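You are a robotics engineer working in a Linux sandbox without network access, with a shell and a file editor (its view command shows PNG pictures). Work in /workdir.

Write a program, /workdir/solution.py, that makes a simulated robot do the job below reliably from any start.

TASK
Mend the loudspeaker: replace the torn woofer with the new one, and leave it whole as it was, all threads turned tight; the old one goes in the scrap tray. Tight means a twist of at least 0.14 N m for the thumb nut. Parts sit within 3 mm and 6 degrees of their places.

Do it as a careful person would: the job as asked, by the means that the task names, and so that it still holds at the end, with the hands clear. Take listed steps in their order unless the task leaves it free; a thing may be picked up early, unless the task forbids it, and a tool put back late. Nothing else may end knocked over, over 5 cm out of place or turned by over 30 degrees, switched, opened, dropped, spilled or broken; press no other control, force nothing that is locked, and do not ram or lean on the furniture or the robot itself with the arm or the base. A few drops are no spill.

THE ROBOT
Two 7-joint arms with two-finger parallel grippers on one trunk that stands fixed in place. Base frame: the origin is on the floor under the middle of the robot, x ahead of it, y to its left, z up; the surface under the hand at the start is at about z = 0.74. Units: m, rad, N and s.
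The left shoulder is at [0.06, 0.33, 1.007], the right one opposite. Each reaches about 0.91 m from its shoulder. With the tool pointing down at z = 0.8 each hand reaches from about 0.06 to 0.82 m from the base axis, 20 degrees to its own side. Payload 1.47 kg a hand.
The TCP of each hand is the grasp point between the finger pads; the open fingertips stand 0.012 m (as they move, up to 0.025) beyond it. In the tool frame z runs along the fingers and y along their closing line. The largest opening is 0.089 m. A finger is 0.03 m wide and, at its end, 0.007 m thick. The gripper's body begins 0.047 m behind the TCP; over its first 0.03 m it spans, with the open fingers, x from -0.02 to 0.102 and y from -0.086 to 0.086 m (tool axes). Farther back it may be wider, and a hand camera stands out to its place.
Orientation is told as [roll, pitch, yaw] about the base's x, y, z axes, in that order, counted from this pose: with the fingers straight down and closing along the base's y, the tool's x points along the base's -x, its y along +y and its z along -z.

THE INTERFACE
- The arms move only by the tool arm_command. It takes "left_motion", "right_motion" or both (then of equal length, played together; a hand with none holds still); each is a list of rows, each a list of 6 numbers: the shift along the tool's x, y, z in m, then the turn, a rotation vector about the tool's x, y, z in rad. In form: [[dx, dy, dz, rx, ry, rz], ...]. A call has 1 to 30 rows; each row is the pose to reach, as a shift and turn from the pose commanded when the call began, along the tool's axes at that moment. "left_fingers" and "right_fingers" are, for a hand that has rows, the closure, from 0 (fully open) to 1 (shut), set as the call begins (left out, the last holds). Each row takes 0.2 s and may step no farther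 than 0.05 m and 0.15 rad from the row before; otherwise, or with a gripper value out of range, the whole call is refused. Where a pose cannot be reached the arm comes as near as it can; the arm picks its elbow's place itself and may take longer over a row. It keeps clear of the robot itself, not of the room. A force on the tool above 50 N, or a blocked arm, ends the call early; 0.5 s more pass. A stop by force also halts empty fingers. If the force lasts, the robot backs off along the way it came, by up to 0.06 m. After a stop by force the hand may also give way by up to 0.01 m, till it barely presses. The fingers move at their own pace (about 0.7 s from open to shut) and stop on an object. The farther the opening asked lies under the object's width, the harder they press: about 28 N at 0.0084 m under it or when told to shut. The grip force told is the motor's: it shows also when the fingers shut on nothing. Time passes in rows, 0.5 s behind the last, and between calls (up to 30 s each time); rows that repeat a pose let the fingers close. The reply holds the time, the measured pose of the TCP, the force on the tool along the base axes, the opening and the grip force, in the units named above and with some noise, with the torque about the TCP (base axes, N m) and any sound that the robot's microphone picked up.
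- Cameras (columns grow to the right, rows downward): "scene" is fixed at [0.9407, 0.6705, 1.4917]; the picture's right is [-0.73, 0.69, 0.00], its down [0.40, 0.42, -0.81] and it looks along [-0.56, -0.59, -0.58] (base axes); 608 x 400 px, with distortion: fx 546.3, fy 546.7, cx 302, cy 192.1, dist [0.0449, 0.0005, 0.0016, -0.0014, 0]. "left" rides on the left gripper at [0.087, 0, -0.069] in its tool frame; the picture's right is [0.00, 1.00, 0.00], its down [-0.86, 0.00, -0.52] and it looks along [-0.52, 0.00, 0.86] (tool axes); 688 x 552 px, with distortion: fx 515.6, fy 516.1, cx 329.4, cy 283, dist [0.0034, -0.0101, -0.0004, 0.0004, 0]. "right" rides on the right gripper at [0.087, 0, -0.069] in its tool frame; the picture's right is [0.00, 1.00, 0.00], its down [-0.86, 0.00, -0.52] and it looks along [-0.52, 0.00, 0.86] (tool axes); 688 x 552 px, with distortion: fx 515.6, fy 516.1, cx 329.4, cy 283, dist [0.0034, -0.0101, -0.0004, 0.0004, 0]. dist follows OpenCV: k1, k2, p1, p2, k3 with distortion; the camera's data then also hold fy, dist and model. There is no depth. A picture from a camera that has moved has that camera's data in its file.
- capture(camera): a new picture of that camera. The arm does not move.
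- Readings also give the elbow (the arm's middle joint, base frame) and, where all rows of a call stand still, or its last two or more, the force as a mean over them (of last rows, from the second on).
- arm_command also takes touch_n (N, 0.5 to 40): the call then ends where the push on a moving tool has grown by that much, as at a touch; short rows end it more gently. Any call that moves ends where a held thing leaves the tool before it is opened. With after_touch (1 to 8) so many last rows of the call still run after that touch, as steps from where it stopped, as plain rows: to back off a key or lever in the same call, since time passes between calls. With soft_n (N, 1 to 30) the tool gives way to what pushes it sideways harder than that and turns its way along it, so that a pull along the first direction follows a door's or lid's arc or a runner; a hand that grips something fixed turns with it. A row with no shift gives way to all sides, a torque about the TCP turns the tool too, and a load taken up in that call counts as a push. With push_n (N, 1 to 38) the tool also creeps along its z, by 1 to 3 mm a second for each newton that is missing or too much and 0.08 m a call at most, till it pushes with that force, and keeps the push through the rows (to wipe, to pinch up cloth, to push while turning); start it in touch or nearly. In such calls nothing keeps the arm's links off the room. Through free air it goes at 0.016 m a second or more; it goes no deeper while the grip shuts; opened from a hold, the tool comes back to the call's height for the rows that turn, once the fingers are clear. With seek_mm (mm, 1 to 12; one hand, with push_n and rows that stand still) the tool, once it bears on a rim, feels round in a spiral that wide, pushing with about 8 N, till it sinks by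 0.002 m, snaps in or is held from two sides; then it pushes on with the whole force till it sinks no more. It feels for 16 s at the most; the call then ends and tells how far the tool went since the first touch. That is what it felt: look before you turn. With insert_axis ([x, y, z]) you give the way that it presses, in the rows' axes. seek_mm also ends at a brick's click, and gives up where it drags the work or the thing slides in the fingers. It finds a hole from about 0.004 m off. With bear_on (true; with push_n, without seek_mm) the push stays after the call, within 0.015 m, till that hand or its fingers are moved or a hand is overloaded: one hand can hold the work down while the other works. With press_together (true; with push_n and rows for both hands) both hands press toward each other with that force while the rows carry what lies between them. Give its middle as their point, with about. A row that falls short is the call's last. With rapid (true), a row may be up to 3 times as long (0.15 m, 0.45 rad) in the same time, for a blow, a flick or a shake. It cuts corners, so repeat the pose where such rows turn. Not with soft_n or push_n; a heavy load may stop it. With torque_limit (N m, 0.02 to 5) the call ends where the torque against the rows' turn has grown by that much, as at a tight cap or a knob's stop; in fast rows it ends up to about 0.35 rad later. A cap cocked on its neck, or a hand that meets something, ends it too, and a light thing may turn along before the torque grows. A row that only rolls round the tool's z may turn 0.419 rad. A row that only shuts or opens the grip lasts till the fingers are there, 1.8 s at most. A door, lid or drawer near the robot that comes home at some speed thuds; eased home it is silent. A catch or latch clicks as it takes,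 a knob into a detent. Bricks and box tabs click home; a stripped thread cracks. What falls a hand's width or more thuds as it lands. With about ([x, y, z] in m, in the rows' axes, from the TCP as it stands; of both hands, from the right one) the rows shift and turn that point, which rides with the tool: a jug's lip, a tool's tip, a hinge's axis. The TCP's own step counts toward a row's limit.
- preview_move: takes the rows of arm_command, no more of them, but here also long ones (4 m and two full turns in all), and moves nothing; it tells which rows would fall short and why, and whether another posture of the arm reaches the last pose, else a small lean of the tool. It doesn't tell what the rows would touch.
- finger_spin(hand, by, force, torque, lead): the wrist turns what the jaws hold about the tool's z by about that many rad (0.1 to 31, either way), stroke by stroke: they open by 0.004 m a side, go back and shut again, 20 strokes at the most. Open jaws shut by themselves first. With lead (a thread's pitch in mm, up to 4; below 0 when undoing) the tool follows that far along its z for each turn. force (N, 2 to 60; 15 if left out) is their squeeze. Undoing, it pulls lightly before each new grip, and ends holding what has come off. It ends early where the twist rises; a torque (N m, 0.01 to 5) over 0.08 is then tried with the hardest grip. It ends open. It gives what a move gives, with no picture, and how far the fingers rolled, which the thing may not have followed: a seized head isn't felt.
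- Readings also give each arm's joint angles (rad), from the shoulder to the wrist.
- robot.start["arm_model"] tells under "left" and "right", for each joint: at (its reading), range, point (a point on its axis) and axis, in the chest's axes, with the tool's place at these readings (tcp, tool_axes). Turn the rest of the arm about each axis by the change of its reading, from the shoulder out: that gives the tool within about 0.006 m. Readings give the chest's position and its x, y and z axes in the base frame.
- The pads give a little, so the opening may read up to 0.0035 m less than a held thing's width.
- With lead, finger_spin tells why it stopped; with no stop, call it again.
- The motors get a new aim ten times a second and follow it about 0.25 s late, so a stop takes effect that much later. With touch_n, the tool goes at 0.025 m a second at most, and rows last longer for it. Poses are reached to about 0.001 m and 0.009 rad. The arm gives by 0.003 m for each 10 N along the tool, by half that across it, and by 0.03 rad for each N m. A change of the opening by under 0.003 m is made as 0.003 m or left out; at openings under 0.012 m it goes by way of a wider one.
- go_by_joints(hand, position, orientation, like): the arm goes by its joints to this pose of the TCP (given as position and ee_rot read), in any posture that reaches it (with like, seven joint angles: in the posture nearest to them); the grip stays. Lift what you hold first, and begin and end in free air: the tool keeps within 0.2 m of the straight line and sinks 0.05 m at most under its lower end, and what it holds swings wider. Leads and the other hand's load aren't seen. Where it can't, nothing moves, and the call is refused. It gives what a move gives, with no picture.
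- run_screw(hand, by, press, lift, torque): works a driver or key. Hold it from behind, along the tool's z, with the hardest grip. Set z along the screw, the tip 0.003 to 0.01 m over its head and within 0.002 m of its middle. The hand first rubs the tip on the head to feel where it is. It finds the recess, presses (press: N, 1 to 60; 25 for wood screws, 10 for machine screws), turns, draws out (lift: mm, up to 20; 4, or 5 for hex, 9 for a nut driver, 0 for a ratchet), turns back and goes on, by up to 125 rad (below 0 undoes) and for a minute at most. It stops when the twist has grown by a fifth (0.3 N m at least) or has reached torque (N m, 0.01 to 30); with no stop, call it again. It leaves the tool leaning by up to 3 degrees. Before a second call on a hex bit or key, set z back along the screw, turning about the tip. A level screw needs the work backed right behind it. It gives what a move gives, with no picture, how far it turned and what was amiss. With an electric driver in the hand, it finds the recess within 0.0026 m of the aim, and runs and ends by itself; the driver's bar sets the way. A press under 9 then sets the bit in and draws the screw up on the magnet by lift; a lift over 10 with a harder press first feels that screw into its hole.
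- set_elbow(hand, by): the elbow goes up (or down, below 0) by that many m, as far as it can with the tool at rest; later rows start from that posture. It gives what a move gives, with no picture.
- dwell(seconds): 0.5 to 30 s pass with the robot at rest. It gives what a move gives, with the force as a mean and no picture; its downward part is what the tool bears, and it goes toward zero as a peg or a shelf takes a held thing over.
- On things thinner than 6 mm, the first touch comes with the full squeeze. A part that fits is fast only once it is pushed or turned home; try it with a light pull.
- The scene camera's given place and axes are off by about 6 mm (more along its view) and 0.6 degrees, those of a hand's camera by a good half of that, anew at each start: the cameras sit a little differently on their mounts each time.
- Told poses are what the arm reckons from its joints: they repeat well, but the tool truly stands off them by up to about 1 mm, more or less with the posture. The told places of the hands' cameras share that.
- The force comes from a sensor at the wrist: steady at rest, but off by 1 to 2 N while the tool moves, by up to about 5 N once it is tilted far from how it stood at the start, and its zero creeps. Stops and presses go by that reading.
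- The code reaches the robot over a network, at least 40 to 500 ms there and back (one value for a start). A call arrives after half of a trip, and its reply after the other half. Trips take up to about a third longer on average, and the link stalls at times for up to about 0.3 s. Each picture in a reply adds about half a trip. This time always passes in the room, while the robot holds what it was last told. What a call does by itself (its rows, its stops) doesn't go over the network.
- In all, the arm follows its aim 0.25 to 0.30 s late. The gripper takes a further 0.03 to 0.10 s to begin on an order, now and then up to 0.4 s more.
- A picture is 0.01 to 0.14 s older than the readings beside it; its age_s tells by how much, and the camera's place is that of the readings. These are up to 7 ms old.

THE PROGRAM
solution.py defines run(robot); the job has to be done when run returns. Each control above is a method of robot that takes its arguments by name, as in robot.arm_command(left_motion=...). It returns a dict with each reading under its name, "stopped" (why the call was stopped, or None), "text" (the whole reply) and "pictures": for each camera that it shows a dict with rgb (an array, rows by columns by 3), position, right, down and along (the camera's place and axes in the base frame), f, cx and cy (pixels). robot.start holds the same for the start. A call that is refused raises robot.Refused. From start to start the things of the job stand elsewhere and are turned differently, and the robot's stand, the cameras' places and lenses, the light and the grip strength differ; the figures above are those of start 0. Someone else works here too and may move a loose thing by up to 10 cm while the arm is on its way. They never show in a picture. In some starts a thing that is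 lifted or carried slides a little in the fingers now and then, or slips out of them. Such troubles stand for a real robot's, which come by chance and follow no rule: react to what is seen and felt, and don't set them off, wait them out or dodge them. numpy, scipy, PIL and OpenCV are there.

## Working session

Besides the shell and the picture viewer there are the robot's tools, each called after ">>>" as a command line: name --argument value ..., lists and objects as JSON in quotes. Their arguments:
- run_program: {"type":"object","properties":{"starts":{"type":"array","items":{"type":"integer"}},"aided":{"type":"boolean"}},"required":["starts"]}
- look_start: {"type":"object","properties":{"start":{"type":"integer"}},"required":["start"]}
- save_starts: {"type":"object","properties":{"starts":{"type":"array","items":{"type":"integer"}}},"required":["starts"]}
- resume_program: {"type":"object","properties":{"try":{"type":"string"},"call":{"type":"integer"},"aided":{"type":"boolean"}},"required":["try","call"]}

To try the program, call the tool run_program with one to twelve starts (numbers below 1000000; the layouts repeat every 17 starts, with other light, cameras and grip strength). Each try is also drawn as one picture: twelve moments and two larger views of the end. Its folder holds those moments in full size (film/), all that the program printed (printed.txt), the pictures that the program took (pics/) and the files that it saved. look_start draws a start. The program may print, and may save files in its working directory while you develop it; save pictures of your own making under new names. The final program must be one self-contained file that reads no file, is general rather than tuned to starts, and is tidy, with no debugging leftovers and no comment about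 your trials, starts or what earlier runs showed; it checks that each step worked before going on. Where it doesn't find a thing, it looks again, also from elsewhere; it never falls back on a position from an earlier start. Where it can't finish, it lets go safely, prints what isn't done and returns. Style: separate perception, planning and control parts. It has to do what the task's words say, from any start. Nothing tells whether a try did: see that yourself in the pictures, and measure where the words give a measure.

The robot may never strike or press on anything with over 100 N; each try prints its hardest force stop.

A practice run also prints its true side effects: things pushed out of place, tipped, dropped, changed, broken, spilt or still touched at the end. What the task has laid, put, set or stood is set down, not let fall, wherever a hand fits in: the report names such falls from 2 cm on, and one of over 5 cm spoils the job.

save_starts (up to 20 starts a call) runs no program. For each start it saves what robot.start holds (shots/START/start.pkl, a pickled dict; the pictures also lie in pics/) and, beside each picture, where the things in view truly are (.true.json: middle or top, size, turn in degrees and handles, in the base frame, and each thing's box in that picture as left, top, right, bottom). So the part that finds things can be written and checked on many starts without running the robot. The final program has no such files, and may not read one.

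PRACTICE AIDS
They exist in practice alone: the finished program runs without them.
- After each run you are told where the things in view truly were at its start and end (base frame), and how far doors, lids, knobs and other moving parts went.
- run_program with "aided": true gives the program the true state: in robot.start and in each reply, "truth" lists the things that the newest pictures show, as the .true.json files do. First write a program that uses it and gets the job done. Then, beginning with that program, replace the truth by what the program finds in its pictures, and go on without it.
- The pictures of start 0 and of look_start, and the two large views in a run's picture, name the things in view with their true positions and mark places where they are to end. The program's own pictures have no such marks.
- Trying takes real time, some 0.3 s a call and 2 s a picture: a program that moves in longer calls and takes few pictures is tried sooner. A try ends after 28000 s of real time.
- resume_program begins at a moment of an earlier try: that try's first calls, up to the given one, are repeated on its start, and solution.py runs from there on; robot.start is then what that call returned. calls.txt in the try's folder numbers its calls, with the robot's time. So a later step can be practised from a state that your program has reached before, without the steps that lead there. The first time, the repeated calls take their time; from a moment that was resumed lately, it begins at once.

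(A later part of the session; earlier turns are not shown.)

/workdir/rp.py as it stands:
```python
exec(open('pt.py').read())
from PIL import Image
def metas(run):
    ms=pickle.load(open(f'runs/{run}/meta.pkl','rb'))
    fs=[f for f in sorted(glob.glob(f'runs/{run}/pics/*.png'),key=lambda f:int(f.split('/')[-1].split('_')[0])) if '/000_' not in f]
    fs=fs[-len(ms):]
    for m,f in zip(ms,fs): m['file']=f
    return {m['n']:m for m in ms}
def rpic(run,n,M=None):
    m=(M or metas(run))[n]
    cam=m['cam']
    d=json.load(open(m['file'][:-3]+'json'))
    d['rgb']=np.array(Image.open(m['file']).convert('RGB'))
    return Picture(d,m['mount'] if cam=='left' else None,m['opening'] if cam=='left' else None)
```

```bash
cd /workdir; cat src/c_plan.py src/d_arm.py
```

```text
# --------------------------------------------------------------------------
# Planning
#
# A hand's pose has its origin in the TCP, z up along the fingers, y along
# their closing line and x pointing away from the hand's camera.
# --------------------------------------------------------------------------

SHOULDER = np.array([0.06, 0.33, 1.007])
STRETCH = 0.643             # the farthest that the wrist is taken from the shoulder
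NEAREST = 0.25              # the nearest that the TCP is brought to it
WRIST_LIMIT = 2.8
CRUISE = 0.118              # height over the baffle at which the empty hand travels
NUT_REACH = 0.692           # how far from the shoulder a nut can be worked on
PARKING = np.array([[x, side * y, 0.0] for x, y in ((-0.062, 0.056), (0.078, 0.040), (0.145, 0.055), (0.11, 0.058))
                    for side in (-1, 1)])


def bearing(point):
    return float(np.arctan2(point[1] - SHOULDER[1], point[0] - SHOULDER[0]))


def wrist_angle(hand):
    """The hand's turn from the way it stands with the wrist in the middle of its range."""
    return wrap(hand.yaw - bearing(hand.p) - np.pi)


def upright_hand(point, wrist=0.0):
    return Pose.level(point, bearing(point) + np.pi + wrist)


def slack(hand):
    """How much farther the arm could stretch at this pose of the hand."""
    x, y, z = hand.lifted(0.247).inverse().point(SHOULDER)
    return STRETCH - np.hypot(np.hypot(x, y) - 0.076, z)


def within_reach(hand, extra=0.0):
    for _ in range(5):
        outward = min(slack(hand) + extra, 0) + max(NEAREST - apart(hand.p, SHOULDER), 0)
        hand = hand.shifted(outward * heading(bearing(hand.p)))
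    return hand


def viewing_pose(point, height, wrist):
    """The hand, height over the point, placed so that the point shows in the middle of its picture."""
    hand = upright_hand(point + height * UP, wrist)
    return within_reach(hand.nudged([0.087 - 0.445 * (height + 0.069), 0, 0, 0, 0, 0]))


def line(start, end, stride, spin):
    """Poses from start to end, turning by spin about the vertical."""
    lean = Rotation.from_matrix(start.R.T @ turn(-spin * UP) @ end.R).as_rotvec()
    count = int(max(np.linalg.norm(end.p - start.p) / stride, (abs(spin) + np.linalg.norm(lean)) / 0.14)) + 1
    return [Pose(start.p + t * (end.p - start.p), turn(t * spin * UP) @ start.R @ turn(t * lean))
            for t in np.arange(1, count + 1) / count]


def grip_pose(part, pose, spin, lean=0.0):
    """The hand on a part, turned by spin about the part's axis and leaning away from its camera."""
    pinch = pose.nudged([0, 0, part.grip - PADS, 0, 0, spin]).nudged([0, 0, 0, 0, lean, 0])
    return pinch.nudged([-0.012 * lean, 0, PADS, 0, 0, 0])


def reaching_lean(part, point, margin):
    """The least that the hand must lean to reach a part that stands at the point, or None."""
    for lean in (0.0, 0.25, 0.4, 0.5, 0.6, 0.7):
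        hand = grip_pose(part, upright_hand(point), 0.0, lean)
        if min(slack(hand), slack(hand.shifted(0.035 * UP))) > margin:
            return lean
    return None


def body_room(hand, cabinet):
    """The gap between the gripper's body and the cabinet with what stands on it."""
    outline = hand.point([[x, y, 0.047] for x in (-0.11, -0.045, 0.025) for y in (-0.07, 0, 0.07)])
    over = outline[:, 2] - cabinet.p[2] - FLANGE - KNOB_TOP
    return np.maximum(from_cabinet(cabinet, outline), np.where(over > 0, 1.0, -1.0)).min()


def finger_room(hand, obstacles):
    """The gap between the fingers, opened for a nut, and round obstacles given as (middle, radius)."""
    gaps = [1.0]
    for middle, radius in obstacles:
        x, y, _ = np.abs(hand.inverse().point(middle))
        gaps.append(outside(x - 0.015, y - 0.024) - radius)
    return min(gaps)


def awkwardness(hand, cabinet):
    wrist = abs(wrist_angle(hand))
    return wrist + 20 * max(wrist - 2.2, 0) + 200 * max(0.02 - body_room(hand, cabinet), 0)


def ear_spin(part, pose, target, cabinet, lean=0.0):
    """The best of the three grips that have one of the part's ears toward the hand's camera."""
    return min(THIRDS + np.pi, key=lambda spin: sum(awkwardness(grip_pose(part, place, spin, lean), cabinet)
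                                                    for place in (pose, target) if place is not None))


def standing_pose(point, hold, cabinet):
    """The level pose at the point in which a held part is best put down."""
    def cost(pose):
        hand = pose @ hold.inverse()
        return awkwardness(hand, cabinet) + 1000 * max(-slack(hand), 0)
    return min((Pose.level(point, yaw) for yaw in np.radians(np.arange(0, 360, 5))), key=cost)


def nut_yaw(point, wrist, cabinet, obstacles):
    """The hand's yaw for a nut at point: clear of all obstacles, and otherwise near the wrist angle given."""
    def cost(angle):
        hand = upright_hand(point + NUT.grip * UP, angle)
        room = min(finger_room(hand, obstacles), body_room(hand, cabinet) - 0.01)
        return abs(angle - wrist) + 1000 * max(0.006 - room, 0)
    return upright_hand(point, min(np.linspace(-2.3, 2.3, 47), key=cost)).yaw


def stroke_range(middle, radial, way):
    """Start and length of the longest wrist stroke on a nut, turning left (way 1) or right (way -1).

    middle is the yaw with the wrist in the middle of its range. The fingers come down
    on both sides of the nut along the guard's rim, where its wires leave room for them.
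    """
    starts = middle - way * np.linspace(WRIST_LIMIT, 0, 60)
    start = starts[np.abs(np.cos(starts - radial)) > 0.8][0]
    return start, middle + way * WRIST_LIMIT - start


def parking_places(cabinet, point, others):
    """The free places for a nut on the baffle, the nearest to the point first."""
    places = [place for place in cabinet.point(PARKING)
              if apart(place, SHOULDER) < NUT_REACH + 0.005 and all(apart(place, other) > 0.032 for other in others)]
    return sorted(places, key=lambda place: apart(place, point))


def is_parked(cabinet, point):
    """Whether a nut stands on the baffle, safe from its edges and clear of guard and woofer."""
    return (from_cabinet(cabinet, point) < -0.009 and apart(point, cabinet.p) > 0.073
            and all(apart(point, stud) > 0.024 for stud in cabinet.point(STUDS)))


def way_round(cabinet, start, end):
    """Points for a nut's foot from over start to over end that keep beside the guard, not over it."""
    a, b = (cabinet.inverse().point(point) for point in (start, end))
    first = np.arctan2(a[1], a[0])
    sweep = wrap(np.arctan2(b[1], b[0]) - first)
    short = abs(sweep) < 0.7 and apart(start, end) < 0.06
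    height = STUD_HEIGHT + 0.005 if short else NUT_LOOSE + NUT_HEIGHT + 0.005
    shares = np.linspace(0, 1, int(abs(sweep) / 0.7) + 2)
    radii = (1 - shares) * np.hypot(*a[:2]) + shares * np.hypot(*b[:2])
    return [cabinet.point(radius * heading(first + share * sweep) + height * UP) for share, radius in zip(shares, radii)]


def table_place(table, nearest_x):
    """The free place on the table that is nearest to the cabinet, or None."""
    places = table.clear_places(0.085)
    ranges = np.linalg.norm((places - SHOULDER)[:, :2], axis=1)
    fine = (from_cabinet(table.cabinet, places) > 0.125) & (places[:, 0] > nearest_x) & (ranges > 0.3) & (ranges < 0.7)
    costs = np.linalg.norm(places - table.centre, axis=1) + 2 * np.maximum(ranges - 0.64, 0)
    return places[fine][costs[fine].argmin()] if fine.any() else None


def scrap_plan(tray, margin):
    """Where the old woofer is to stand in the tray, and how far the hand must lean to reach that place."""
    middle = tray.p + (TRAY_FLOOR + WOOFER_DEPTH) * UP
    for short, most_lean in ((0.0, 0.6), (0.02, 0.6), (0.04, 0.7)):
        place = middle - short * heading(bearing(middle))
        lean = reaching_lean(OLD_WOOFER, place, margin)
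        if lean is not None and lean <= most_lean:
            return place, lean
    return None, None


def sits_at(part, pose, seat):
    """Whether a woofer or the guard is down on its studs."""
    return (apart(pose.p, seat.p) < 0.0025 and abs(pose.p[2] - seat.p[2]) < 0.002 and pose.tilt < 0.04
            and abs(wrap(pose.yaw - seat.yaw, part.period)) < 0.06)


def stands_in(tray, woofer):
    x, y, z = tray.inverse().point(woofer.p)
    return max(abs(x), abs(y)) < TRAY_HALF - 0.035 and z < TRAY_FLOOR + WOOFER_DEPTH + 0.008


# --------------------------------------------------------------------------
# Control: one arm
# --------------------------------------------------------------------------

TOOL_AXES = np.diag([-1.0, 1.0, -1.0])      # between the hand's axes and the tool's, either way
OPEN = 0.089
STILL = np.zeros(6)
WRIST_SHARE = 0.94          # of a turn of the hand; the rest of the arm does the remainder

# A held part, its pose in the hand's frame, and the step from its fitted pose to its true one.
Load = namedtuple("Load", "part hold bias")


class Trouble(Exception):
    """A step did not go as planned."""


class Arm:
    def __init__(self, robot, side):
        self.robot, self.side = robot, side
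        self.mount = np.zeros(6)
        self.load = None
        self._read(robot.start)
        self.aim = self.pose

    def _read(self, reply):
        mine = {key.split("_", 1)[1]: value for key, value in reply.items() if key.startswith(self.side + "_")}
        self.pose = Pose(np.array(mine["position"]), Rotation.from_euler("xyz", mine["ee_rot"]).as_matrix())
        self.elbow = np.array(mine["elbow"])
        self.twist = mine["moment"][2]
        self.opening = mine["grip_width"]
        self.wrist = mine["joint angles"][6]
        self.stopped = reply["stopped"]

    def call(self, control, aim=None, **arguments):
        """Run one of the robot's controls; aim is the pose that it commands if it runs to its end."""
        try:
            reply = getattr(self.robot, control)(**arguments)
        except self.robot.Refused as refusal:
            raise Trouble(f"the robot refused a move ({refusal})") from None
        self._read(reply)
        short = "out of reach" in reply["text"]
        astray = aim is None or np.linalg.norm(aim.p - self.pose.p) > 0.004
        self.aim = self.pose if astray or short or self.stopped else aim
        if self.load and self.opening < self.load.part.width / 2:
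            raise Trouble(f"the {self.load.part.name} slipped out of the fingers")
        if short and astray:
            raise Trouble("a pose was out of reach")

    def play(self, rows, opening=None, **options):
        """Run rows given in the hand's axes. Tells whether a stop that was asked for ended them."""
        arguments = {self.side + "_motion": [(np.reshape(row, (2, 3)) @ TOOL_AXES).ravel().tolist() for row in rows]}
        if opening is not None:
            arguments[self.side + "_fingers"] = 1 - opening / OPEN
        self.call("arm_command", None if "push_n" in options else self.aim.nudged(rows[-1]), **arguments, **options)
        if self.stopped and not options:
            raise Trouble(f"the arm was {self.stopped}")
        return bool(self.stopped)

    def follow(self, poses, opening=None, **options):
        for first in range(0, len(poses), 22):
            steps = [self.aim.inverse() @ pose for pose in poses[first:first + 22]]
            rows = [np.r_[step.p, Rotation.from_matrix(step.R).as_rotvec()] for step in steps]
            if self.play(rows, opening, **options):
                return True
        return False

    def middle_yaw(self, point):
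        """The hand's yaw at the point with the wrist in the middle of its range."""
        return self.aim.yaw + wrap(bearing(point) - bearing(self.aim.p)) - self.wrist / WRIST_SHARE

    def path(self, target, stride):
        """The straight way to the target, turning the way that keeps the wrist in its range."""
        spin, middle = wrap(target.yaw - self.aim.yaw), self.middle_yaw(target.p)
        if abs(spin) > 0.2:
            spin = middle + wrap(target.yaw - middle) - self.aim.yaw
        return line(self.aim, target, stride, spin)

    def move(self, target, stride=0.02, **options):
        return self.follow(self.path(target, stride), **options)

    def feel(self, target, force, stride=0.001):
        """Go toward the target till something is touched. Tells whether it was."""
        return self.move(target, stride=stride, touch_n=force)

    def settle(self, target):
        """Go to a target close by, and take out what is left of the miss."""
        for gain in (1.0, 0.8, 0.6, 0.5):
            miss = target.p - self.pose.p
            twist = Rotation.from_matrix(target.R @ self.pose.R.T).as_rotvec()
            if np.linalg.norm(miss * [1, 1, 0.5]) < 0.0005 and np.linalg.norm(twist) < 0.012:
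                break
            self.move(Pose(self.aim.p + gain * miss, turn(gain * twist) @ self.aim.R))
        self.aim = target

    def fingers(self, opening):
        self.play([STILL], opening)

    def grip(self, part):
        self.fingers(0.0)
        if abs(self.opening - part.width) > 0.004:
            raise Trouble(f"the fingers did not shut on the {part.name}")

    def elbow_swing(self):
        """How far the elbow has strayed from the upright plane through shoulder and hand."""
        return abs((self.elbow - SHOULDER) @ heading(bearing(self.pose.p) + np.pi / 2))

    def straighten(self, point):
        """Take the hand to the point in the posture that leaves the wrist its whole range."""
        hand = upright_hand(point)
        self.call("go_by_joints", hand, hand=self.side, position=[float(value) for value in point],
                  orientation=[0.0, 0.0, hand.yaw], like=[-bearing(point), 0.1, 0.0, 1.8, 0.0, 1.2, 0.0])

    def picture(self):
        shot = self.robot.capture(camera=self.side)["pictures"][self.side]
        return Picture(shot, self.mount, self.opening)
```

```bash
cd /workdir; cat src/e_bench.py
```

```text
# --------------------------------------------------------------------------
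# Control: looking for things, picking them up and putting them down
# --------------------------------------------------------------------------

RIGHT_REST = np.array([0.25, -0.45, 1.1])
LOOKOUT = np.array([0.40, 0.36, 1.2])
WORKSPACE = np.array([0.55, 0.1, TABLE_Z])
SWEEP = ((0.6, 0.4), (0.6, 0.1), (0.55, -0.2), (0.35, -0.1), (0.35, 0.3))
NUT_OPENING = 0.028


class Bench:
    """The left arm at the table, with what it knows of the things there."""

    def __init__(self, robot):
        self.robot = robot
        self.arm = Arm(robot, "left")
        self.baffle = TABLE_Z + CABINET_HEIGHT
        self.cabinet = None
        self.places = {}        # by name: where a thing was last seen or left
        self.rests = {}         # by name: where a woofer or the guard can be put back
        self.views, self.viewed, self.viewpoint = [], None, None
        self.setbacks = 0

    # Looking

    def hop(self, target, opening=None, height=None):
        """Rise to travelling height, go across, and come down to the target."""
        arm, height = self.arm, height or self.baffle + CRUISE
        if arm.aim.p[2] < height - 0.005:
            arm.move(within_reach(Pose(at_height(arm.aim.p, height), arm.aim.R)))
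        over = within_reach(Pose(at_height(target.p, max(height, target.p[2])), target.R))
        arm.follow([within_reach(pose) for pose in arm.path(over, 0.025 if arm.load else 0.035)], opening)
        if np.linalg.norm(over.p - target.p) > 0.0001:
            arm.move(target)

    def view(self, point, height, wrist):
        self.hop(viewing_pose(point, height, wrist), OPEN)
        return self.arm.picture()

    def two_views(self, point):
        """Close pictures of the point from two sides; the last ones, if the arm has not stirred since."""
        if self.viewpoint is not self.arm.aim or np.linalg.norm(point - self.viewed) > 0.1:
            height = max(CRUISE, self.baffle + CRUISE - point[2])
            wrists = sorted((-1.3, 1.3), key=lambda wrist: abs(wrist - self.arm.wrist))
            self.views = [self.view(point, height, wrist) for wrist in wrists]
            self.viewed, self.viewpoint = point, self.arm.aim
        return self.views

    def scene(self):
        self.hop(upright_hand(LOOKOUT))
        return Picture(self.robot.capture(camera="scene")["pictures"]["scene"])

    def survey(self, near):
        """Ever wider views, each with the middle and the radius of the ground that it shows."""
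        if near is not None:
            for wrist in (2.3, -1.0):
                yield self.view(at_height(near.p, self.baffle), 0.22, wrist), near.p, 0.17
        yield self.scene(), WORKSPACE, 0.55
        for point in SWEEP:
            yield self.view(at_height(point, self.baffle), 0.25, 2.3 * (point[0] > 0.5)), point, 0.25

    def levels(self, part):
        """The heights at which the part may stand."""
        table = self.baffle - CABINET_HEIGHT
        if part is SCRAP_TRAY:
            return [table]
        if part.name == CABINET.name:
            return [self.baffle]
        if part in NUTS or part is GUARD:
            return [self.baffle + 0.004, table + 0.002]
        return [table + WOOFER_DEPTH + 0.002, self.baffle, self.baffle + WOOFER_DEPTH]

    def leads(self, part):
        """Poses at which the part may be, the likeliest first."""
        near = self.places.get(part.name)
        if near is not None:
            yield near
        for picture, centre, radius in self.survey(near):
            seen = ranked(s for z in self.levels(part) for s in detect(picture, part, at_height(centre, z), radius))
            yield from (s.pose for s in seen[:4] if s.agreement > 0.5)

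    def other_nuts(self, nut):
        return [self.places[other.name].p for other in NUTS if other is not nut and other.name in self.places]

    def find(self, part):
        others = self.other_nuts(part) if part in NUTS else []
        for lead in self.leads(part):
            if all(apart(lead.p, other) > 0.012 for other in others):
                pose = recognise(self.two_views(lead.p), part, lead, self.levels(part), others)
                if pose is not None:
                    self.places[part.name] = part.turned_like(pose, self.places.get(part.name, pose).yaw)
                    return self.places[part.name]
        raise Trouble(f"the {part.name} is nowhere to be seen")

    def look_at_cabinet(self):
        pose = self.find(CABINET)
        if apart(pose.p, self.viewed) > 0.02:
            self.viewpoint = None
            pose = self.find(CABINET)
        pose = cabinet_exactly(self.views, Pose.level(at_height(pose.p, self.baffle), pose.yaw))
        for name, place in self.places.items():
            if from_cabinet(self.cabinet, place.p) < 0:
                self.places[name] = pose @ self.cabinet.inverse() @ place
        self.cabinet = self.places[CABINET.name] = pose

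    def free_place(self):
        table = TableMap(self.cabinet)
        nearest_x = min(pose.p[0] for pose in self.places.values())
        beyond = self.cabinet.shifted([0.05, 0.15, 0.0])
        for picture, _, _ in self.survey(beyond):
            table.add(picture)
            place = table_place(table, nearest_x)
            if place is not None:
                return place
        raise Trouble("there is no free place on the table")

    # Getting ready

    def clear_the_way(self):
        right = Arm(self.robot, "right")
        right.follow(line(right.aim, Pose(RIGHT_REST, right.aim.R), 0.035, 0.0))
        self.arm.straighten(LOOKOUT)

    def mend_posture(self):
        if self.arm.elbow_swing() > 0.08:
            self.hop(upright_hand(LOOKOUT), OPEN)
            self.arm.straighten(LOOKOUT)

    def calibrate(self):
        """Fit the hand camera's mount to views of the loudspeaker from all sides, and feel its height."""
        arm = self.arm
        for lead in self.leads(LOUDSPEAKER):
            far = self.view(at_height(lead.p, self.baffle), 0.19, 0.0)
            rough = detect(far, LOUDSPEAKER, at_height(lead.p, self.baffle), 0.06)
            if not rough or rough[0].agreement < 0.5:
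                continue
            guess = Pose.level(at_height(rough[0].pose.p, self.baffle), rough[0].pose.yaw)
            pictures = [far] + [self.view(guess.p, CRUISE, wrist) for wrist in (-2.4, -0.8, 0.8, 2.4)]
            found = refine(pictures, LOUDSPEAKER.edges, guess, CABINET.spread(1e-5), narrowing(20), calibrate=True)
            if found.agreement > 0.7:
                break
        else:
            raise Trouble("the loudspeaker is nowhere to be seen")
        knob = Pose.level(found.pose.p + (FLANGE + KNOB_TOP + fingertip(0.0)) * UP, arm.aim.yaw)
        arm.fingers(0.0)
        arm.move(knob.lifted(0.015))
        if not arm.feel(knob.lifted(-0.015), 2.5) or abs(arm.pose.p[2] - knob.p[2]) > 0.01:
            raise Trouble("the guard's knob is not where it was seen")
        self.baffle += arm.pose.p[2] - knob.p[2] + 0.0005
        guess = Pose(at_height(found.pose.p, self.baffle), found.pose.R)
        found = refine(pictures, LOUDSPEAKER.edges, guess, CABINET.spread(1e-5), narrowing(8), calibrate=True)
        arm.mount = far.mount
        self.cabinet = self.places[CABINET.name] = found.pose

    # Handling

    def margin(self):
        """The reach to keep in hand; more after a setback."""
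        return 0.002 + 0.008 * (self.setbacks % 3)

    def close_on(self, part, pose, spin, lean=0.0):
        """Come down on the part, with a last look from close by, and shut the fingers. Gives its pose."""
        arm = self.arm
        self.hop(grip_pose(part, pose, spin, lean).lifted(0.04), part.width + (0.008 if part in NUTS else 0.011))
        seen = refine([arm.picture()], part.edges, pose, part.spread(0.0001), narrowing(8))
        if seen.agreement < 0.5:
            raise Trouble(f"the {part.name} is no longer where it was")
        grip = grip_pose(part, seen.pose, spin, lean)
        arm.settle(grip.lifted(0.025))
        if not arm.feel(grip, 5, stride=0.004):
            arm.settle(grip)
        elif np.linalg.norm(arm.pose.p - grip.p) > 0.003:
            raise Trouble(f"the fingers met something on the way to the {part.name}")
        arm.grip(part)
        return seen.pose

    def pick(self, part, pose, spin, lean=0.0):
        arm = self.arm
        if pose.tilt < 0.04:
            pose = Pose.level(pose.p, pose.yaw)
        pose = self.close_on(part, pose, spin, lean)
        hold = arm.pose.inverse() @ pose
        hold = hold.shifted([0, -hold.p[1], 0])
        seen = pose_in_hand(arm.picture(), part, arm.pose, arm.pose @ hold)
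        bias = seen.pose.inverse() @ arm.pose @ hold
        if seen.agreement > 0.8 and np.linalg.norm(bias.p) > 0.004:
            raise Trouble(f"the {part.name} is not well in the fingers")
        if seen.agreement < 0.5 or np.linalg.norm(bias.p) > 0.003 or bias.tilt > 0.1:
            bias = Pose.level(np.zeros(3))
        arm.load = Load(part, hold, bias)
        if arm.feel(arm.aim.shifted(0.016 * UP), 14, stride=0.004):
            arm.move(arm.aim.shifted([0, 0, -0.001]))
            arm.load = None
            raise Trouble(f"the {part.name} is caught")

    def held_pose(self):
        return self.arm.pose @ self.arm.load.hold

    def hand_for(self, pose):
        return pose @ self.arm.load.hold.inverse()

    def check_hold(self):
        """Look whether the load has slid in the fingers, and allow for it. Tells whether it has."""
        arm = self.arm
        part, hold, bias = arm.load
        seen = pose_in_hand(arm.picture(), part, arm.pose, arm.pose @ hold @ bias.inverse())
        now = arm.pose.inverse() @ seen.pose @ bias
        change = hold.inverse() @ now
        slid = seen.agreement > 0.45 and (np.linalg.norm(change.p) > 0.0015 or change.tilt > 0.02)
        if slid:
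            arm.load = Load(part, now, bias)
        return slid

    def carry(self, target, gap):
        """Take the held woofer or guard, clear over the nuts, to gap above the target."""
        part, hold, _ = self.arm.load
        clear = self.baffle + NUT_HEIGHT + 0.012 + (0.0 if part is GUARD else WOOFER_DEPTH)
        over = Pose(at_height(target.p, clear if gap is None else target.p[2] + gap), target.R)
        self.hop(self.hand_for(over), height=clear - (target.R @ hold.R.T @ hold.p)[2])
        if self.check_hold():
            self.arm.move(self.hand_for(over))

    def let_go(self):
        arm, part = self.arm, self.arm.load.part
        self.places[part.name], arm.load = self.held_pose(), None
        arm.fingers(part.width + (0.008 if part in NUTS else 0.011))
        arm.move(arm.aim.lifted(0.035))

    def lower_on(self, target, force):
        """Lower the load till it bears on something. Gives the gap that is left above the target."""
        for _ in range(2):
            touched = self.arm.feel(self.hand_for(target.lifted(-0.007)), force)
            gap = self.held_pose().p[2] - target.p[2]
            if not touched:
                raise Trouble(f"there is nothing under the {self.arm.load.part.name}")
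            if gap < 0.002:
                break
        return gap

    def set_down(self, point):
        """Stand the held woofer or guard at the point."""
        part, hold, _ = self.arm.load
        target = standing_pose(point, hold, self.cabinet)
        self.carry(target, 0.035)
        if self.arm.feel(self.hand_for(target.lifted(0.007)), 4, stride=0.004) or self.lower_on(target, 3) > 0.007:
            raise Trouble(f"something is in the way under the {part.name}")
        self.let_go()

    def seat(self, seat):
        """Put the held woofer or guard down over the studs."""
        arm, part = self.arm, self.arm.load.part
        hover = Pose(at_height(seat.p, self.baffle + STUD_HEIGHT + 0.004), seat.R)
        self.carry(seat, None)
        if arm.feel(self.hand_for(hover), 4, stride=0.004):
            raise Trouble(f"something is in the way under the {part.name}")
        self.check_hold()
        arm.settle(self.hand_for(hover))
        if not arm.feel(self.hand_for(seat.lifted(-0.005)), 4):
            raise Trouble(f"there is nothing under the {part.name}")
        if self.held_pose().p[2] - seat.p[2] > 0.0015:
            arm.play([STILL] * 3, push_n=8, seek_mm=3)
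        if self.held_pose().p[2] - seat.p[2] > 0.003:
            raise Trouble(f"the {part.name} does not go down over the studs")
        self.let_go()

    def obstacles(self, nut):
        """What the fingers must keep clear of on the baffle."""
        return ([(stud, 0.003) for stud in self.cabinet.point(STUDS)] + [(self.cabinet.p, 0.04)]
                + [(other, 0.011) for other in self.other_nuts(nut)])

    def pick_far(self, part, pose):
        """Pick up a part that stands too far off for an upright hand. Tells whether it does."""
        lean = reaching_lean(part, pose.p, self.margin() - 0.005)
        if lean is None:
            raise Trouble(f"the {part.name} is out of reach")
        if lean > 0:
            self.pick(part, pose, upright_hand(pose.p).yaw - pose.yaw, lean)
        return lean > 0

    def pick_nut(self, nut, pose, wrist):
        """After a setback the nut is taken from another side."""
        if abs(pose.p[2] - self.baffle) < 0.003:
            pose = Pose(at_height(pose.p, self.baffle), pose.R)
        yaw = nut_yaw(pose.p, wrist - self.setbacks % 3, self.cabinet, self.obstacles(nut))
        self.pick(nut, pose, yaw - pose.yaw)

    def upright_load(self, point, yaw):
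        """The held part standing upright at the point, with the hand at the yaw given."""
        return Pose.level(point, yaw - self.arm.load.hold.inverse().yaw)

    def carry_nut(self, point, yaw):
        """Take the held nut round the guard to the point, where the hand has the yaw given."""
        arm = self.arm
        way = way_round(self.cabinet, self.held_pose().p, point)
        for index, waypoint in enumerate(way + [point]):
            hand = self.hand_for(self.upright_load(waypoint, yaw if index else arm.aim.yaw))
            if arm.feel(within_reach(hand, 0.01), 5 if index else 12, stride=0.005):
                self.check_hold()
                raise Trouble(f"the {arm.load.part.name} met something on its way")

    def park_nut(self):
        """Stand the held nut on the baffle; after repeated setbacks, at another place."""
        nut = self.arm.load.part
        places = parking_places(self.cabinet, self.held_pose().p, self.other_nuts(nut))
        if not places:
            raise Trouble("there is no room for a nut on the baffle")
        place = places[self.setbacks // 3 % len(places)]
        self.carry_nut(place + 0.006 * UP, nut_yaw(place, self.arm.wrist, self.cabinet, self.obstacles(nut)))
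        if self.lower_on(Pose(place, self.held_pose().R), 2) > 0.006:
            raise Trouble(f"something is in the way under the {nut.name}")
        self.let_go()

    def free_hand(self):
        """After a trouble: put back what is still held, or note where it fell."""
        arm = self.arm
        if arm.load and arm.opening < arm.load.part.width / 2:
            self.places[arm.load.part.name], arm.load = self.held_pose(), None
        if arm.load is None:
            if arm.opening < NUT_OPENING - 0.003:
                arm.fingers(NUT_OPENING + 0.003)
            return
        part = arm.load.part
        if part in NUTS:
            self.park_nut()
        elif from_cabinet(self.cabinet, self.rests[part.name].p) < 0:
            self.seat(self.rests[part.name])
        else:
            self.set_down(self.rests[part.name].p)

    def withdraw(self):
        """Let go of anything on whatever is below it, and take the hand clear."""
        arm = self.arm
        if arm.load and arm.opening > arm.load.part.width / 2:
            arm.feel(Pose(at_height(arm.aim.p, self.baffle - CABINET_HEIGHT + 0.02), arm.aim.R), 3, stride=0.003)
            self.let_go()
        arm.load = None
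        self.free_hand()
        self.hop(upright_hand(LOOKOUT), OPEN)
```

```bash
cd /workdir; cat src/f_job.py; cat tmp/s1.py
```

```text
# --------------------------------------------------------------------------
# Control: the thumb nuts' threads
# --------------------------------------------------------------------------

LOWEST_GRIP = 0.0425        # TCP over the baffle; lower down the fingertips meet the guard
CLEAR_OF_NUT = 0.017        # how far the hand rises from its grip to turn back
SNUG, TIGHT = 0.08, 0.22    # N m
MOST_STROKES = 16


class Thread:
    """Wrist strokes on a nut that stands on its stud. way is 1 to undo it and -1 to do it up."""

    def __init__(self, bench, nut, point, way):
        self.bench, self.arm, self.nut, self.way = bench, bench.arm, nut, way
        self.axis, self.foot = at_height(point, bench.baffle), point[2] - bench.baffle
        outward = point - bench.cabinet.p
        self.start, self.span = stroke_range(self.arm.middle_yaw(point), np.arctan2(outward[1], outward[0]), way)
        self.turned = 0.0
        self.free_twist = 0.0

    def grip_pose(self):
        return Pose.level(self.axis + max(LOWEST_GRIP, self.foot + NUT.grip + 0.002) * UP, self.start)

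    def come_down(self):
        arm, grip = self.arm, self.grip_pose()
        arm.settle(grip.lifted(CLEAR_OF_NUT))
        self.free_twist = arm.twist
        if arm.feel(grip, 6, stride=0.004) and arm.pose.p[2] > grip.p[2] + 0.002:
            raise Trouble(f"the fingers met something on the way to the {self.nut.name}")
        arm.grip(self.nut)

    def take_hold(self):
        self.bench.hop(self.grip_pose().lifted(0.03), NUT_OPENING)
        self.come_down()

    def stroke(self, angle, **options):
        """Turn the nut, following its thread. Tells whether a stop that was asked for ended the stroke."""
        arm, before = self.arm, self.arm.pose.yaw
        count = int(abs(angle) / 0.41) + 1
        rows = [np.array([0, 0, PITCH * a / (2 * np.pi), 0, 0, a]) for a in angle * np.arange(1, count + 1) / count]
        stopped = arm.play(rows, **options)
        if arm.opening < NUT.width / 2:
            raise Trouble(f"the {self.nut.name} slipped out of the fingers")
        angle = self.way * ((self.way * (arm.pose.yaw - before) + 0.3) % (2 * np.pi) - 0.3) if stopped else angle
        self.turned += angle
        self.foot = np.clip(self.foot + PITCH * angle / (2 * np.pi), NUT_SEAT, NUT_LOOSE)
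        return stopped

    def regrip(self):
        """Open, turn back clear over the guard, and take the nut again."""
        arm = self.arm
        arm.fingers(NUT_OPENING)
        back, self.turned = -self.turned, 0.0
        back += wrap(self.start - arm.aim.yaw - back)
        count = int(abs(back) / 0.41) + 1
        arm.play([[0, 0, CLEAR_OF_NUT, 0, 0, a] for a in back * np.arange(count + 1) / count])
        self.come_down()

    def lifts_off(self):
        """Pull lightly. Tells whether the nut has come along."""
        arm = self.arm
        if arm.feel(arm.aim.lifted(0.007), 4, stride=0.002):
            return False
        arm.load = Load(self.nut, Pose.level([0, 0, -NUT.grip - 0.002]), Pose.level(np.zeros(3)))
        return True

    def undo(self):
        """Ends with the nut off its stud, in the fingers."""
        self.take_hold()
        for _ in range(MOST_STROKES):
            self.stroke(self.span)
            if self.lifts_off():
                return
            self.regrip()
        raise Trouble(f"the {self.nut.name} does not come off")

    def engage(self):
        """With the fingers on a nut that rests on its stud: start the thread, or else take the nut up again."""
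        arm = self.arm
        arm.load = None
        arm.move(arm.aim.lifted(-0.001))
        if not self.stroke(max(self.span, -4.5), torque_limit=SNUG) and self.lifts_off():
            raise Trouble(f"the {self.nut.name} did not take the thread")

    def tighten(self):
        """Turn on in small steps, reading the twist at rest. Gives the highest twist."""
        twists = []
        while len(twists) < 16 and max(twists, default=0.0) < TIGHT:
            self.stroke(-0.06)
            twists.append(self.arm.twist - self.free_twist)
        return max(twists)

    def do_up(self):
        """Ends with the nut tight and the fingers open."""
        arm = self.arm
        self.take_hold()
        if self.foot > NUT_LOOSE - 0.002:
            self.engage()
            self.regrip()
        for _ in range(MOST_STROKES):
            snug = self.stroke(self.span, torque_limit=SNUG)
            self.regrip()
            if not snug:
                continue
            twist = self.tighten()
            if SNUG < twist < TIGHT:
                self.regrip()
                arm.fingers(NUT_OPENING)
                arm.call("finger_spin", hand=arm.side, by=2.0, lead=1000 * PITCH, force=50, torque=TIGHT)
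                twist = TIGHT if "torque asked" in (arm.stopped or "") else twist
            if twist >= TIGHT:
                arm.fingers(NUT_OPENING)
                return arm.move(arm.aim.lifted(0.03))
            self.regrip()
        raise Trouble(f"the {self.nut.name} does not come tight")


# --------------------------------------------------------------------------
# Control: the job
#
# Each step looks first. It tells True if it finds its work done; otherwise it
# acts and is run again, so that everything it does is checked by the next look.
# --------------------------------------------------------------------------

MOST_PASSES = 12


class Repair:
    def __init__(self, robot):
        self.bench = Bench(robot)
        self.home = None            # where the cabinet stood at first
        self.tight = set()

    def steps(self):
        yield "finding the loudspeaker and the new woofer", self.get_ready
        yield "bringing the nuts within reach", self.draw_near
        for index, nut in enumerate(NUTS):
            yield f"taking off the {nut.name}", partial(self.take_off_nut, index)
        yield "taking off the guard", self.take_off_guard
        yield "putting the torn woofer in the scrap tray", self.scrap_woofer
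        yield "fitting the new woofer", partial(self.fit, NEW_WOOFER, 0.0)
        yield "fitting the guard", partial(self.fit, GUARD, FLANGE)
        for index, nut in enumerate(NUTS):
            yield f"tightening the {nut.name}", partial(self.put_on_nut, index)
        yield "seeing that the torn woofer is still in the scrap tray", self.scrap_woofer

    def achieve(self, step):
        reason, self.bench.setbacks = "it would not stay done", 0
        for _ in range(MOST_PASSES):
            try:
                self.bench.free_hand()
                self.bench.mend_posture()
                if step():
                    return
            except Trouble as trouble:
                self.bench.setbacks += 1
                reason = str(trouble)
                print(f"Trouble: {reason}.")
        raise Trouble(reason)

    def get_ready(self):
        bench = self.bench
        if self.home is None:
            bench.calibrate()
            self.home = bench.cabinet
            bench.places[OLD_WOOFER.name] = self.home
            bench.places[GUARD.name] = self.home.lifted(FLANGE)
            for nut, stud in zip(NUTS, self.home.point(STUDS)):
                bench.places[nut.name] = Pose.level(stud + NUT_SEAT * UP)
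        new = NEW_WOOFER.turned_like(bench.find(NEW_WOOFER), self.home.yaw)
        bench.rests[NEW_WOOFER.name] = bench.places[NEW_WOOFER.name] = new
        bench.find(SCRAP_TRAY)
        return True

    def slide_cabinet(self, shift):
        """Draw the whole loudspeaker over the table by the guard's knob."""
        bench, arm = self.bench, self.bench.arm
        guard = bench.cabinet.lifted(FLANGE)
        across = np.arctan2(shift[1], shift[0]) + np.pi / 2 - guard.yaw
        spin = min((across, across + np.pi), key=lambda a: abs(wrist_angle(grip_pose(GUARD, guard, a))))
        bench.close_on(GUARD, guard, spin)
        give = 0.003 * shift / np.linalg.norm(shift)
        arm.move(arm.aim.shifted(shift + give), stride=0.003)
        arm.move(arm.aim.shifted(-give))
        arm.fingers(GUARD.width + 0.011)
        bench.places[CABINET.name] = bench.cabinet.shifted(shift)

    def draw_near(self):
        self.bench.look_at_cabinet()
        farthest = max(self.bench.cabinet.point(STUDS), key=lambda stud: apart(stud, SHOULDER))
        excess = apart(farthest, SHOULDER) - NUT_REACH
        if excess > 0.002:
            self.slide_cabinet(-(excess + 0.003) * heading(bearing(farthest)))
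        return excess <= 0.002

    def look_at_nut(self, index):
        """The foot of a stud, the pose of its nut, and whether the nut is on it."""
        bench = self.bench
        bench.look_at_cabinet()
        stud, nut = bench.cabinet.point(STUDS[index]), NUTS[index]
        pose = bench.places[nut.name] = nut_on_stud(bench.views, stud) or bench.find(nut)
        return stud, pose, apart(pose.p, stud) < 0.004

    def take_off_nut(self, index):
        bench, nut = self.bench, NUTS[index]
        _, pose, on_stud = self.look_at_nut(index)
        if on_stud:
            Thread(bench, nut, pose.p, 1).undo()
        elif is_parked(bench.cabinet, pose.p):
            return True
        elif not bench.pick_far(nut, pose):
            bench.pick_nut(nut, pose, 1.0)
        bench.park_nut()
        return False

    def take_off_guard(self):
        bench = self.bench
        if from_cabinet(bench.cabinet, bench.find(GUARD).p) > 0.06:
            return True
        place = bench.free_place()
        bench.look_at_cabinet()
        bench.rests[GUARD.name] = bench.cabinet.lifted(FLANGE)
        pose = bench.find(GUARD)
        bench.pick(GUARD, pose, ear_spin(GUARD, pose, None, bench.cabinet))
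        bench.set_down(place)
        bench.rests[GUARD.name] = bench.places[GUARD.name]
        return False

    def scrap_woofer(self):
        bench = self.bench
        tray = bench.find(SCRAP_TRAY)
        pose = bench.find(OLD_WOOFER)
        if stands_in(tray, pose):
            return True
        place, lean = scrap_plan(tray, bench.margin())
        if place is None:
            raise Trouble("the scrap tray is out of reach")
        if pose.tilt < 0.04:
            bench.rests[OLD_WOOFER.name] = pose
        bench.pick(OLD_WOOFER, pose, ear_spin(OLD_WOOFER, pose, None, bench.cabinet, lean), lean)
        bench.set_down(place)
        return False

    def fit(self, part, rise):
        bench = self.bench
        bench.look_at_cabinet()
        seat, pose = bench.cabinet.lifted(rise), bench.find(part)
        if sits_at(part, pose, seat):
            return True
        if bench.pick_far(part, pose):
            bench.set_down(bench.rests[part.name].p)
            return False
        if pose.tilt < 0.04 and from_cabinet(bench.cabinet, pose.p) > 0.06:
            bench.rests[part.name] = pose
        bench.pick(part, pose, ear_spin(part, pose, seat, bench.cabinet))
        bench.seat(seat)
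        return False

    def put_on_nut(self, index):
        bench, nut = self.bench, NUTS[index]
        stud, pose, on_stud = self.look_at_nut(index)
        if not on_stud:
            self.tight.discard(index)
            if bench.pick_far(nut, pose):
                bench.park_nut()
            else:
                bench.pick_nut(nut, pose, 2.3)
                self.start_nut(nut, stud)
        elif index not in self.tight:
            Thread(bench, nut, pose.p, -1).do_up()
            self.tight.add(index)
        elif pose.p[2] - stud[2] < NUT_SEAT + 0.0015:
            return True
        else:
            Thread(bench, nut, pose.p, 1).undo()
            bench.park_nut()
        return False

    def start_nut(self, nut, stud):
        """Set the held nut on the stud and give it its first turn."""
        bench, arm = self.bench, self.bench.arm
        thread = Thread(bench, nut, stud + NUT_LOOSE * UP, -1)
        bench.carry_nut(stud + (STUD_HEIGHT + 0.004) * UP, thread.start)
        if bench.check_hold():
            raise Trouble(f"the {nut.name} has slid in the fingers")
        resting = bench.upright_load(stud + NUT_LOOSE * UP, thread.start)
        arm.settle(bench.hand_for(resting.lifted(0.005)))
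        bench.lower_on(resting, 2)
        bench.places[nut.name] = resting
        thread.engage()
        arm.fingers(NUT_OPENING)


def run(robot):
    repair = Repair(robot)
    steps = list(repair.steps())
    try:
        repair.bench.clear_the_way()
        while steps:
            repair.achieve(steps[0][1])
            steps.pop(0)
    except Trouble as trouble:
        print(f"Stopped: {trouble}. Not done: " + "; ".join(name for name, _ in steps) + ".")
    try:
        repair.bench.withdraw()
    except Trouble as trouble:
        print(f"The hand could not be taken clear: {trouble}.")
    if not steps:
        print("The loudspeaker is mended and the torn woofer is in the scrap tray.")
exec(open('rp.py').read())
def tipped(tilt, toward):
    return turn(tilt * heading(toward + np.pi / 2))
def scan(picture, part, centre, radius, tilts, count=10):
    rims = part.edges[(np.abs(part.edges[:, 2] - part.plane) < 0.007) & (np.hypot(*part.edges[:, :2].T) < 0.057)][::3]
    field = slants(cv2.GaussianBlur(picture.tones, (0, 0), 2.0), 0.01) * picture.clear[..., None]
    field = cv2.GaussianBlur(field, (0, 0), 1.5)
    steps = np.arange(-radius, radius, 0.005)
    places = centre + np.array([[x, y, 0] for x in steps for y in steps if np.hypot(x, y) < radius])
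    found = []
    for tilt in tilts:
        for toward in np.linspace(0, 2 * np.pi, int(24 * np.sin(tilt)) + 1, endpoint=False):
            R = tipped(tilt, toward)
            points = places[:, None] + rims[:, :3] @ R.T
            pixels = picture.project(points)
            along = picture.project(points + 1e-4 * np.cross(UP, rims[:, 3:6]) @ R.T) - pixels
            along /= np.linalg.norm(along, axis=2, keepdims=True) + 1e-12
            score = -(sample(field, pixels) * doubled(along.reshape(-1, 2)).reshape(along.shape)).sum(2).mean(1)
            facing = (picture.told.p - places) @ R[:, 2] / np.linalg.norm(picture.told.p - places, axis=1)
            score = score * (facing > 0.3)
            found.append((score.max(), Pose(places[score.argmax()], R)))
    return sorted(found, key=lambda f: -f[0])[:count]
def polish(picture, part, guess):
    rims = part.edges[(np.abs(part.edges[:, 2] - part.plane) < 0.007) & (np.hypot(*part.edges[:, :2].T) < 0.057)]
    s = refine([picture], rims, guess, np.array([0.02,0.02,0.02,0.2,0.2,0]), narrowing(14))
    s = max((judge([picture], part.edges, s.pose.nudged([0,0,0,0,0,a])) for a in np.arange(0, part.period, 0.07)), key=lambda s: s.agreement)
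    return refine([picture], part.edges, s.pose, ANY_WAY, narrowing(6))
def mid(part,pose): return pose.point([0.007,0,-0.0187 if 'woofer' in part.name else 0.0185])
if __name__=='__main__':
  ims=[]
  for run,part,name,zs,tilts in [(r,NEW_WOOFER,'new woofer',[0.795],[1.2]) for r in ('017','018','019')]+[('020',NEW_WOOFER,'new woofer',[0.9,0.92],[0,0.2,0.4])]+[(r,GUARD,'wire guard',[0.865,0.88],[0,0.2,0.4]) for r in ('013','014')]:
    run+='_start56'; M=metas(run); k=0
    for n,m in M.items():
        t=[t for t in m['truth'] or [] if t['name']==name and 'centre' in t and t['tilt']>3]
        if not t or m['cam']!='left' or 'survey' not in m['where']: continue
        k+=1
        if k>5: break
        p=rpic(run,n,M); c=np.array(t[0]['centre']); t0=time.time()
        G=sum((scan(p,part,at_height(c+[0.03,0.04,0],z),0.17,tilts,6) for z in zs),[]); t1=time.time()
        S=ranked(polish(p,part,g) for _,g in G)
        if not S: print(run,n,'none'); continue
        s=S[0]
        print(run,n,'scan %.2f'%max(g[0] for g in G),'a %.2f sh %.2f'%s[1:],'tilt %.0f/%d'%(np.degrees(s.pose.tilt),t[0]['tilt']),'z %.3f'%s.pose.p[2],'err',(1000*(mid(part,s.pose)-c)).round(),looks_like(p,part,s.pose),'%.1f %.1f s'%(t1-t0,time.time()-t1))
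        ims.append(overlay(p,[(part.edges,s.pose)],0.5,f'{run} {n}'))
  sheet(ims,5)
```

```bash
cd /workdir; cat exp.py src/y_exp.py src/z_dev.py rp.py tmp/sub.py lg.sh; ls runs | tail -25
```

```text
# usage: python3 exp.py RUN CALL 'dict of experiment' [extra file] -> solution.py that resumes from the saved state
import sys,pickle,subprocess
run,call,exp=sys.argv[1],int(sys.argv[2]),sys.argv[3]
st=pickle.load(open(f'runs/{run}/states.pkl','rb'))[call]
open('tmp/extra.py','w').write(f'''
_ST=pickle.loads({pickle.dumps(st)!r})
EXP={exp}
'''+open('src/y_exp.py').read()+(open(sys.argv[4]).read() if len(sys.argv)>4 else ''))
r=subprocess.run(["./mk.sh","tmp/extra.py"],capture_output=True,text=True); print((r.stdout+r.stderr).strip())
def _restore(robot):
    r=Repair(robot); b=r.bench
    b.arm.mount=_ST['mount']; b.baffle=_ST['baffle']; b.cabinet=Pose(*_ST['cabinet']); r.home=Pose(*_ST['home']); r.tight=_ST['tight']
    b.places={k:Pose(*v) for k,v in _ST['places'].items()}; b.rests={k:Pose(*v) for k,v in _ST['rests'].items()}
    _S['step']=_ST['step']-1; _S['bench']=b; _S['repair']=r
    return r
def _tell(arm):
    _true(arm.robot.r.capture(camera='scene')); _S['n']+=1
    _S['meta'].append(dict(n=_S['n'],where='tell',truth=None,mount=arm.mount,opening=arm.opening,pose=tuple(arm.pose),cam='scene',load=None))
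    out={k:[(t['centre'],t['yaw'],t['tilt']) for t in v] for k,v in _S['truth'].items() if 'nut' in k or 'woofer' in k or 'guard' in k}
    log('TRUTH',out); print('TRUTH',out)
_follow=Arm.follow
def _drop_follow(arm,poses,opening=None,**o):
    w=_where()
    if EXP.get('drops') and arm.load and EXP['where'] in w and apart(poses[-1].p,arm.aim.p)>EXP.get('least',0.1):
        f=EXP['drops'].pop(0); k=max(1,int(round(f*len(poses))))
        _follow(arm,poses[:k]); load=arm.load; arm.load=None
        _follow(arm,poses[k:k+2] or poses[-1:],0.034); arm.load=load
        log('DROP at',arm.pose.p); print('DROP at',arm.pose.p)
        load=arm.load; arm.load=None; arm.fingers(0.0); _tell(arm); arm.load=load
        raise Trouble('dropped on purpose')
    return _follow(arm,poses,opening,**o)
Arm.follow=_drop_follow
def run(robot):
    try:
        r=_restore(_Robot(robot)); steps=list(r.steps())[_ST['step']:][:EXP.get('steps',1)]
        if 'passes' in EXP: _G['MOST_PASSES']=EXP['passes']
        if 'before' in _G: before(r)
        for name,step in steps: r.achieve(step); print('done:',name)
    except Trouble as t: print('STOPPED',t)
    except Exception: log(traceback.format_exc()); print('EXC', traceback.format_exc()[-900:])


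# ---- development harness (not part of the final program) ----
import pickle, traceback, time
np.set_printoptions(precision=4, suppress=True, linewidth=250)
_LOG = open('log.txt', 'w', buffering=1)
_S = dict(n=0, t=0.0, truth={}, meta=[])
def log(*a): print(*a, file=_LOG)
def _where():
    return '>'.join(f.name for f in traceback.extract_stack() if f.name in _NAMES)[-60:]
_NAMES = {n for c in (Bench, Thread, Repair) for n in vars(c)} - {'achieve', 'hop', '__init__'} | {'settle', 'feel', 'grip', 'fingers'}
def _true(reply):
    seen = {}
    for t in reply.get('truth') or []:
        if 'centre' in t: seen.setdefault(t['name'], []).append(t)
    _S['truth'] = seen
    return seen
def _tpose(name):
    key = {'cabinet': 'speaker cabinet', 'guard': 'wire guard'}.get(name, 'thumb nut' if 'nut' in name else name)
    out = []
    for t in _S['truth'].get(key, []):
        a = np.radians(t['yaw']); c = np.array(t['centre'])
        p = {'speaker cabinet': at_height(c - 0.042 * heading(a), 0.862), 'wire guard': c - 0.007 * heading(a) - 0.0185 * UP,
             'thumb nut': c - 0.009 * UP, 'scrap tray': at_height(c, 0.74)}.get(key, c - 0.007 * heading(a) + 0.0187 * UP)
        out.append((p, t['yaw'], t['tilt']))
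    return out
def _cmp(name, pose):
    ts = _tpose(name)
    if pose is None or not ts: return str(ts)
    p, y, tilt = min(ts, key=lambda t: np.linalg.norm(t[0] - pose.p))
    return 'p %s y %.1f tilt %.1f | err mm %s true yaw %s tilt %s' % (pose.p, np.degrees(pose.yaw), np.degrees(pose.tilt), (1000 * (pose.p - p)).round(1), y, tilt)
class _Robot:
    def __init__(s, robot): s.r = robot; s.start = robot.start; s.Refused = robot.Refused
    def __getattr__(s, name):
        def call(**kw):
            try: r = getattr(s.r, name)(**kw)
            except s.Refused as e: log('REFUSED', name, e, kw); raise
            _S['n'] += 1
            if name == 'capture':
                seen = _true(r); a = _S.get('bench').arm
                _S['meta'].append(dict(n=_S['n'], where=_where(), truth=r.get('truth'), mount=a.mount, opening=a.opening, pose=tuple(a.pose), cam=kw['camera'], load=a.load and (a.load.part.name, tuple(a.load.hold))))
                pickle.dump(_S['meta'], open('meta.pkl', 'wb'))
                log(_S['n'], 'pic', _where())
                return r
            side = 'right' if 'right_motion' in kw else 'left'
            extra = [l for l in r['text'].split('\n') if not l.startswith(('left_', 'right_', 'chest', 'clock', 'truth', 'left joints allow', 'right joints allow', 'stopped', 'stops so far'))]
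            f = r.get(side + '_mean force', r[side + '_contact_force'])
            log(_S['n'], 't%.0f' % r['clock'], _where(), 'p', np.array(r[side + '_position']), 'o', np.array(r[side + '_ee_rot']), 'F', np.array(f), 'Mz', r[side + '_moment'][2], 'w', r[side + '_grip_width'],
                'q7', r[side + '_joint angles'][6], 'es %.2f' % ((np.array(r['left_elbow']) - SHOULDER) @ heading(bearing(r['left_position']) + np.pi / 2)), ('STOP ' + r['stopped'].split(';')[0][11:70]) if r['stopped'] else '', extra or '')
            return r
        return call
def _wrap(owner, name, show):
    old = owner[name] if isinstance(owner, dict) else getattr(owner, name)
    def new(*a, **k):
        out = old(*a, **k)
        try: log('   #', name, show(out, *a))
        except Exception: log(traceback.format_exc())
        return out
    if isinstance(owner, dict): owner[name] = new
    else: setattr(owner, name, new)
_G = globals()
_wrap(_G, 'recognise', lambda o, pics, part, *a: (part.name, _cmp(part.name, o), o and round(judge(pics, part.edges, o).agreement, 2)))
_wrap(_G, 'cabinet_exactly', lambda o, pics, p: (_cmp('cabinet', o), (1000 * (o.p - p.p)).round(1)))
_wrap(_G, 'nut_on_stud', lambda o, pics, stud: (_cmp('nut', o), o and ((1000 * (o.p - stud)).round(1), round(judge(pics, NUT.edges, o).agreement, 2))))
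_wrap(_G, 'pose_in_hand', lambda o, pic, part, hand, e: (part.name, _cmp(part.name, o.pose), 'a %.2f' % o.agreement, 'change', (1000 * (e.inverse() @ o.pose).p).round(1), round(np.degrees((e.inverse() @ o.pose).tilt), 1)))
_wrap(Bench, 'close_on', lambda o, b, part, pose, *a: (part.name, 'moved', (1000 * (o.p - pose.p)).round(1)))
_wrap(Bench, 'calibrate', lambda o, b: (b.baffle, b.arm.mount))
_wrap(Bench, 'free_place', lambda o, b: o)
_wrap(Bench, 'check_hold', lambda o, b: o and 'SLID')
_wrap(_G, 'scrap_plan', lambda o, *a: o)
_init = Trouble.__init__
Trouble.__init__ = lambda s, m: (log('TROUBLE', _S['n'], m), _init(s, m))[1]
_mend = Bench.mend_posture
def _mp(b):
    r = _S['repair']
    _S.setdefault('states', {})[_S['n']] = dict(mount=b.arm.mount, baffle=b.baffle, cabinet=b.cabinet and tuple(b.cabinet), places={k: tuple(v) for k, v in b.places.items()}, rests={k: tuple(v) for k, v in b.rests.items()}, home=r.home and tuple(r.home), tight=set(r.tight), step=_S['step'])
    pickle.dump(_S['states'], open('states.pkl', 'wb'))
    log('-- pass after call', _S['n'])
    return _mend(b)
Bench.mend_posture = _mp
_achieve = Repair.achieve
def _ach(s, step):
    _S['bench'] = s.bench; _S['repair'] = s; _S['step'] = _S.get('step', -1) + 1
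    log('== STEP', getattr(step, 'func', step).__name__, [getattr(a, 'name', a) for a in getattr(step, 'args', [])])
    return _achieve(s, step)
Repair.achieve = _ach
_run = run
def run(robot):
    try: _run(_Robot(robot))
    except Exception: log(traceback.format_exc()); print('EXC', traceback.format_exc()[-600:])
exec(open('pt.py').read())
from PIL import Image
def metas(run):
    ms=pickle.load(open(f'runs/{run}/meta.pkl','rb'))
    fs=[f for f in sorted(glob.glob(f'runs/{run}/pics/*.png'),key=lambda f:int(f.split('/')[-1].split('_')[0])) if '/000_' not in f]
    fs=fs[-len(ms):]
    for m,f in zip(ms,fs): m['file']=f
    return {m['n']:m for m in ms}
def rpic(run,n,M=None):
    m=(M or metas(run))[n]
    cam=m['cam']
    d=json.load(open(m['file'][:-3]+'json'))
    d['rgb']=np.array(Image.open(m['file']).convert('RGB'))
    return Picture(d,m['mount'] if cam=='left' else None,m['opening'] if cam=='left' else None)

def sub(f,a,b,n=1):
    s=open(f).read(); assert s.count(a)>=1,(f,a); assert n==0 or s.count(a)==n,(f,a,s.count(a)); open(f,'w').write(s.replace(a,b))
def between(f,a,b,new):
    s=open(f).read(); i=s.index(a); j=s.index(b,i); open(f,'w').write(s[:i]+new+s[j:])
A,B,C,D,E,F,Z=['src/'+n+'.py' for n in ('a_head','b_see','c_plan','d_arm','e_bench','f_job','z_dev')]
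#!/bin/bash
# usage: lg.sh run from to [width]
sed -n "$2,$3p" runs/$1/log.txt | sed -E 's/ +/ /g; s/\[ /[/g; s/ \]/]/g; s/ o \[(-?[0-9.]+) (-?[0-9.]+) (-?[0-9.]+)\]/ y\3/; s/np.float64//g; s/array//g; s/^([0-9]+ t[0-9]+) .*>([a-z_]+>[a-z_]+) p/\1 \2/; s/in row ([0-9]+) \(left hand\)/r\1/' | cut -c1-${4:-170}
011_start44
011_start45
011_start47
011_start49
012_start13
012_start30
012_start49
012_start51
012_start52
012_start53
012_start54
012_start55
012_start56
012_start57
012_start58
012_start66
013_start56
014_start56
015_start56
016_start56
017_start56
018_start56
019_start56
020_start56
021_start56
```

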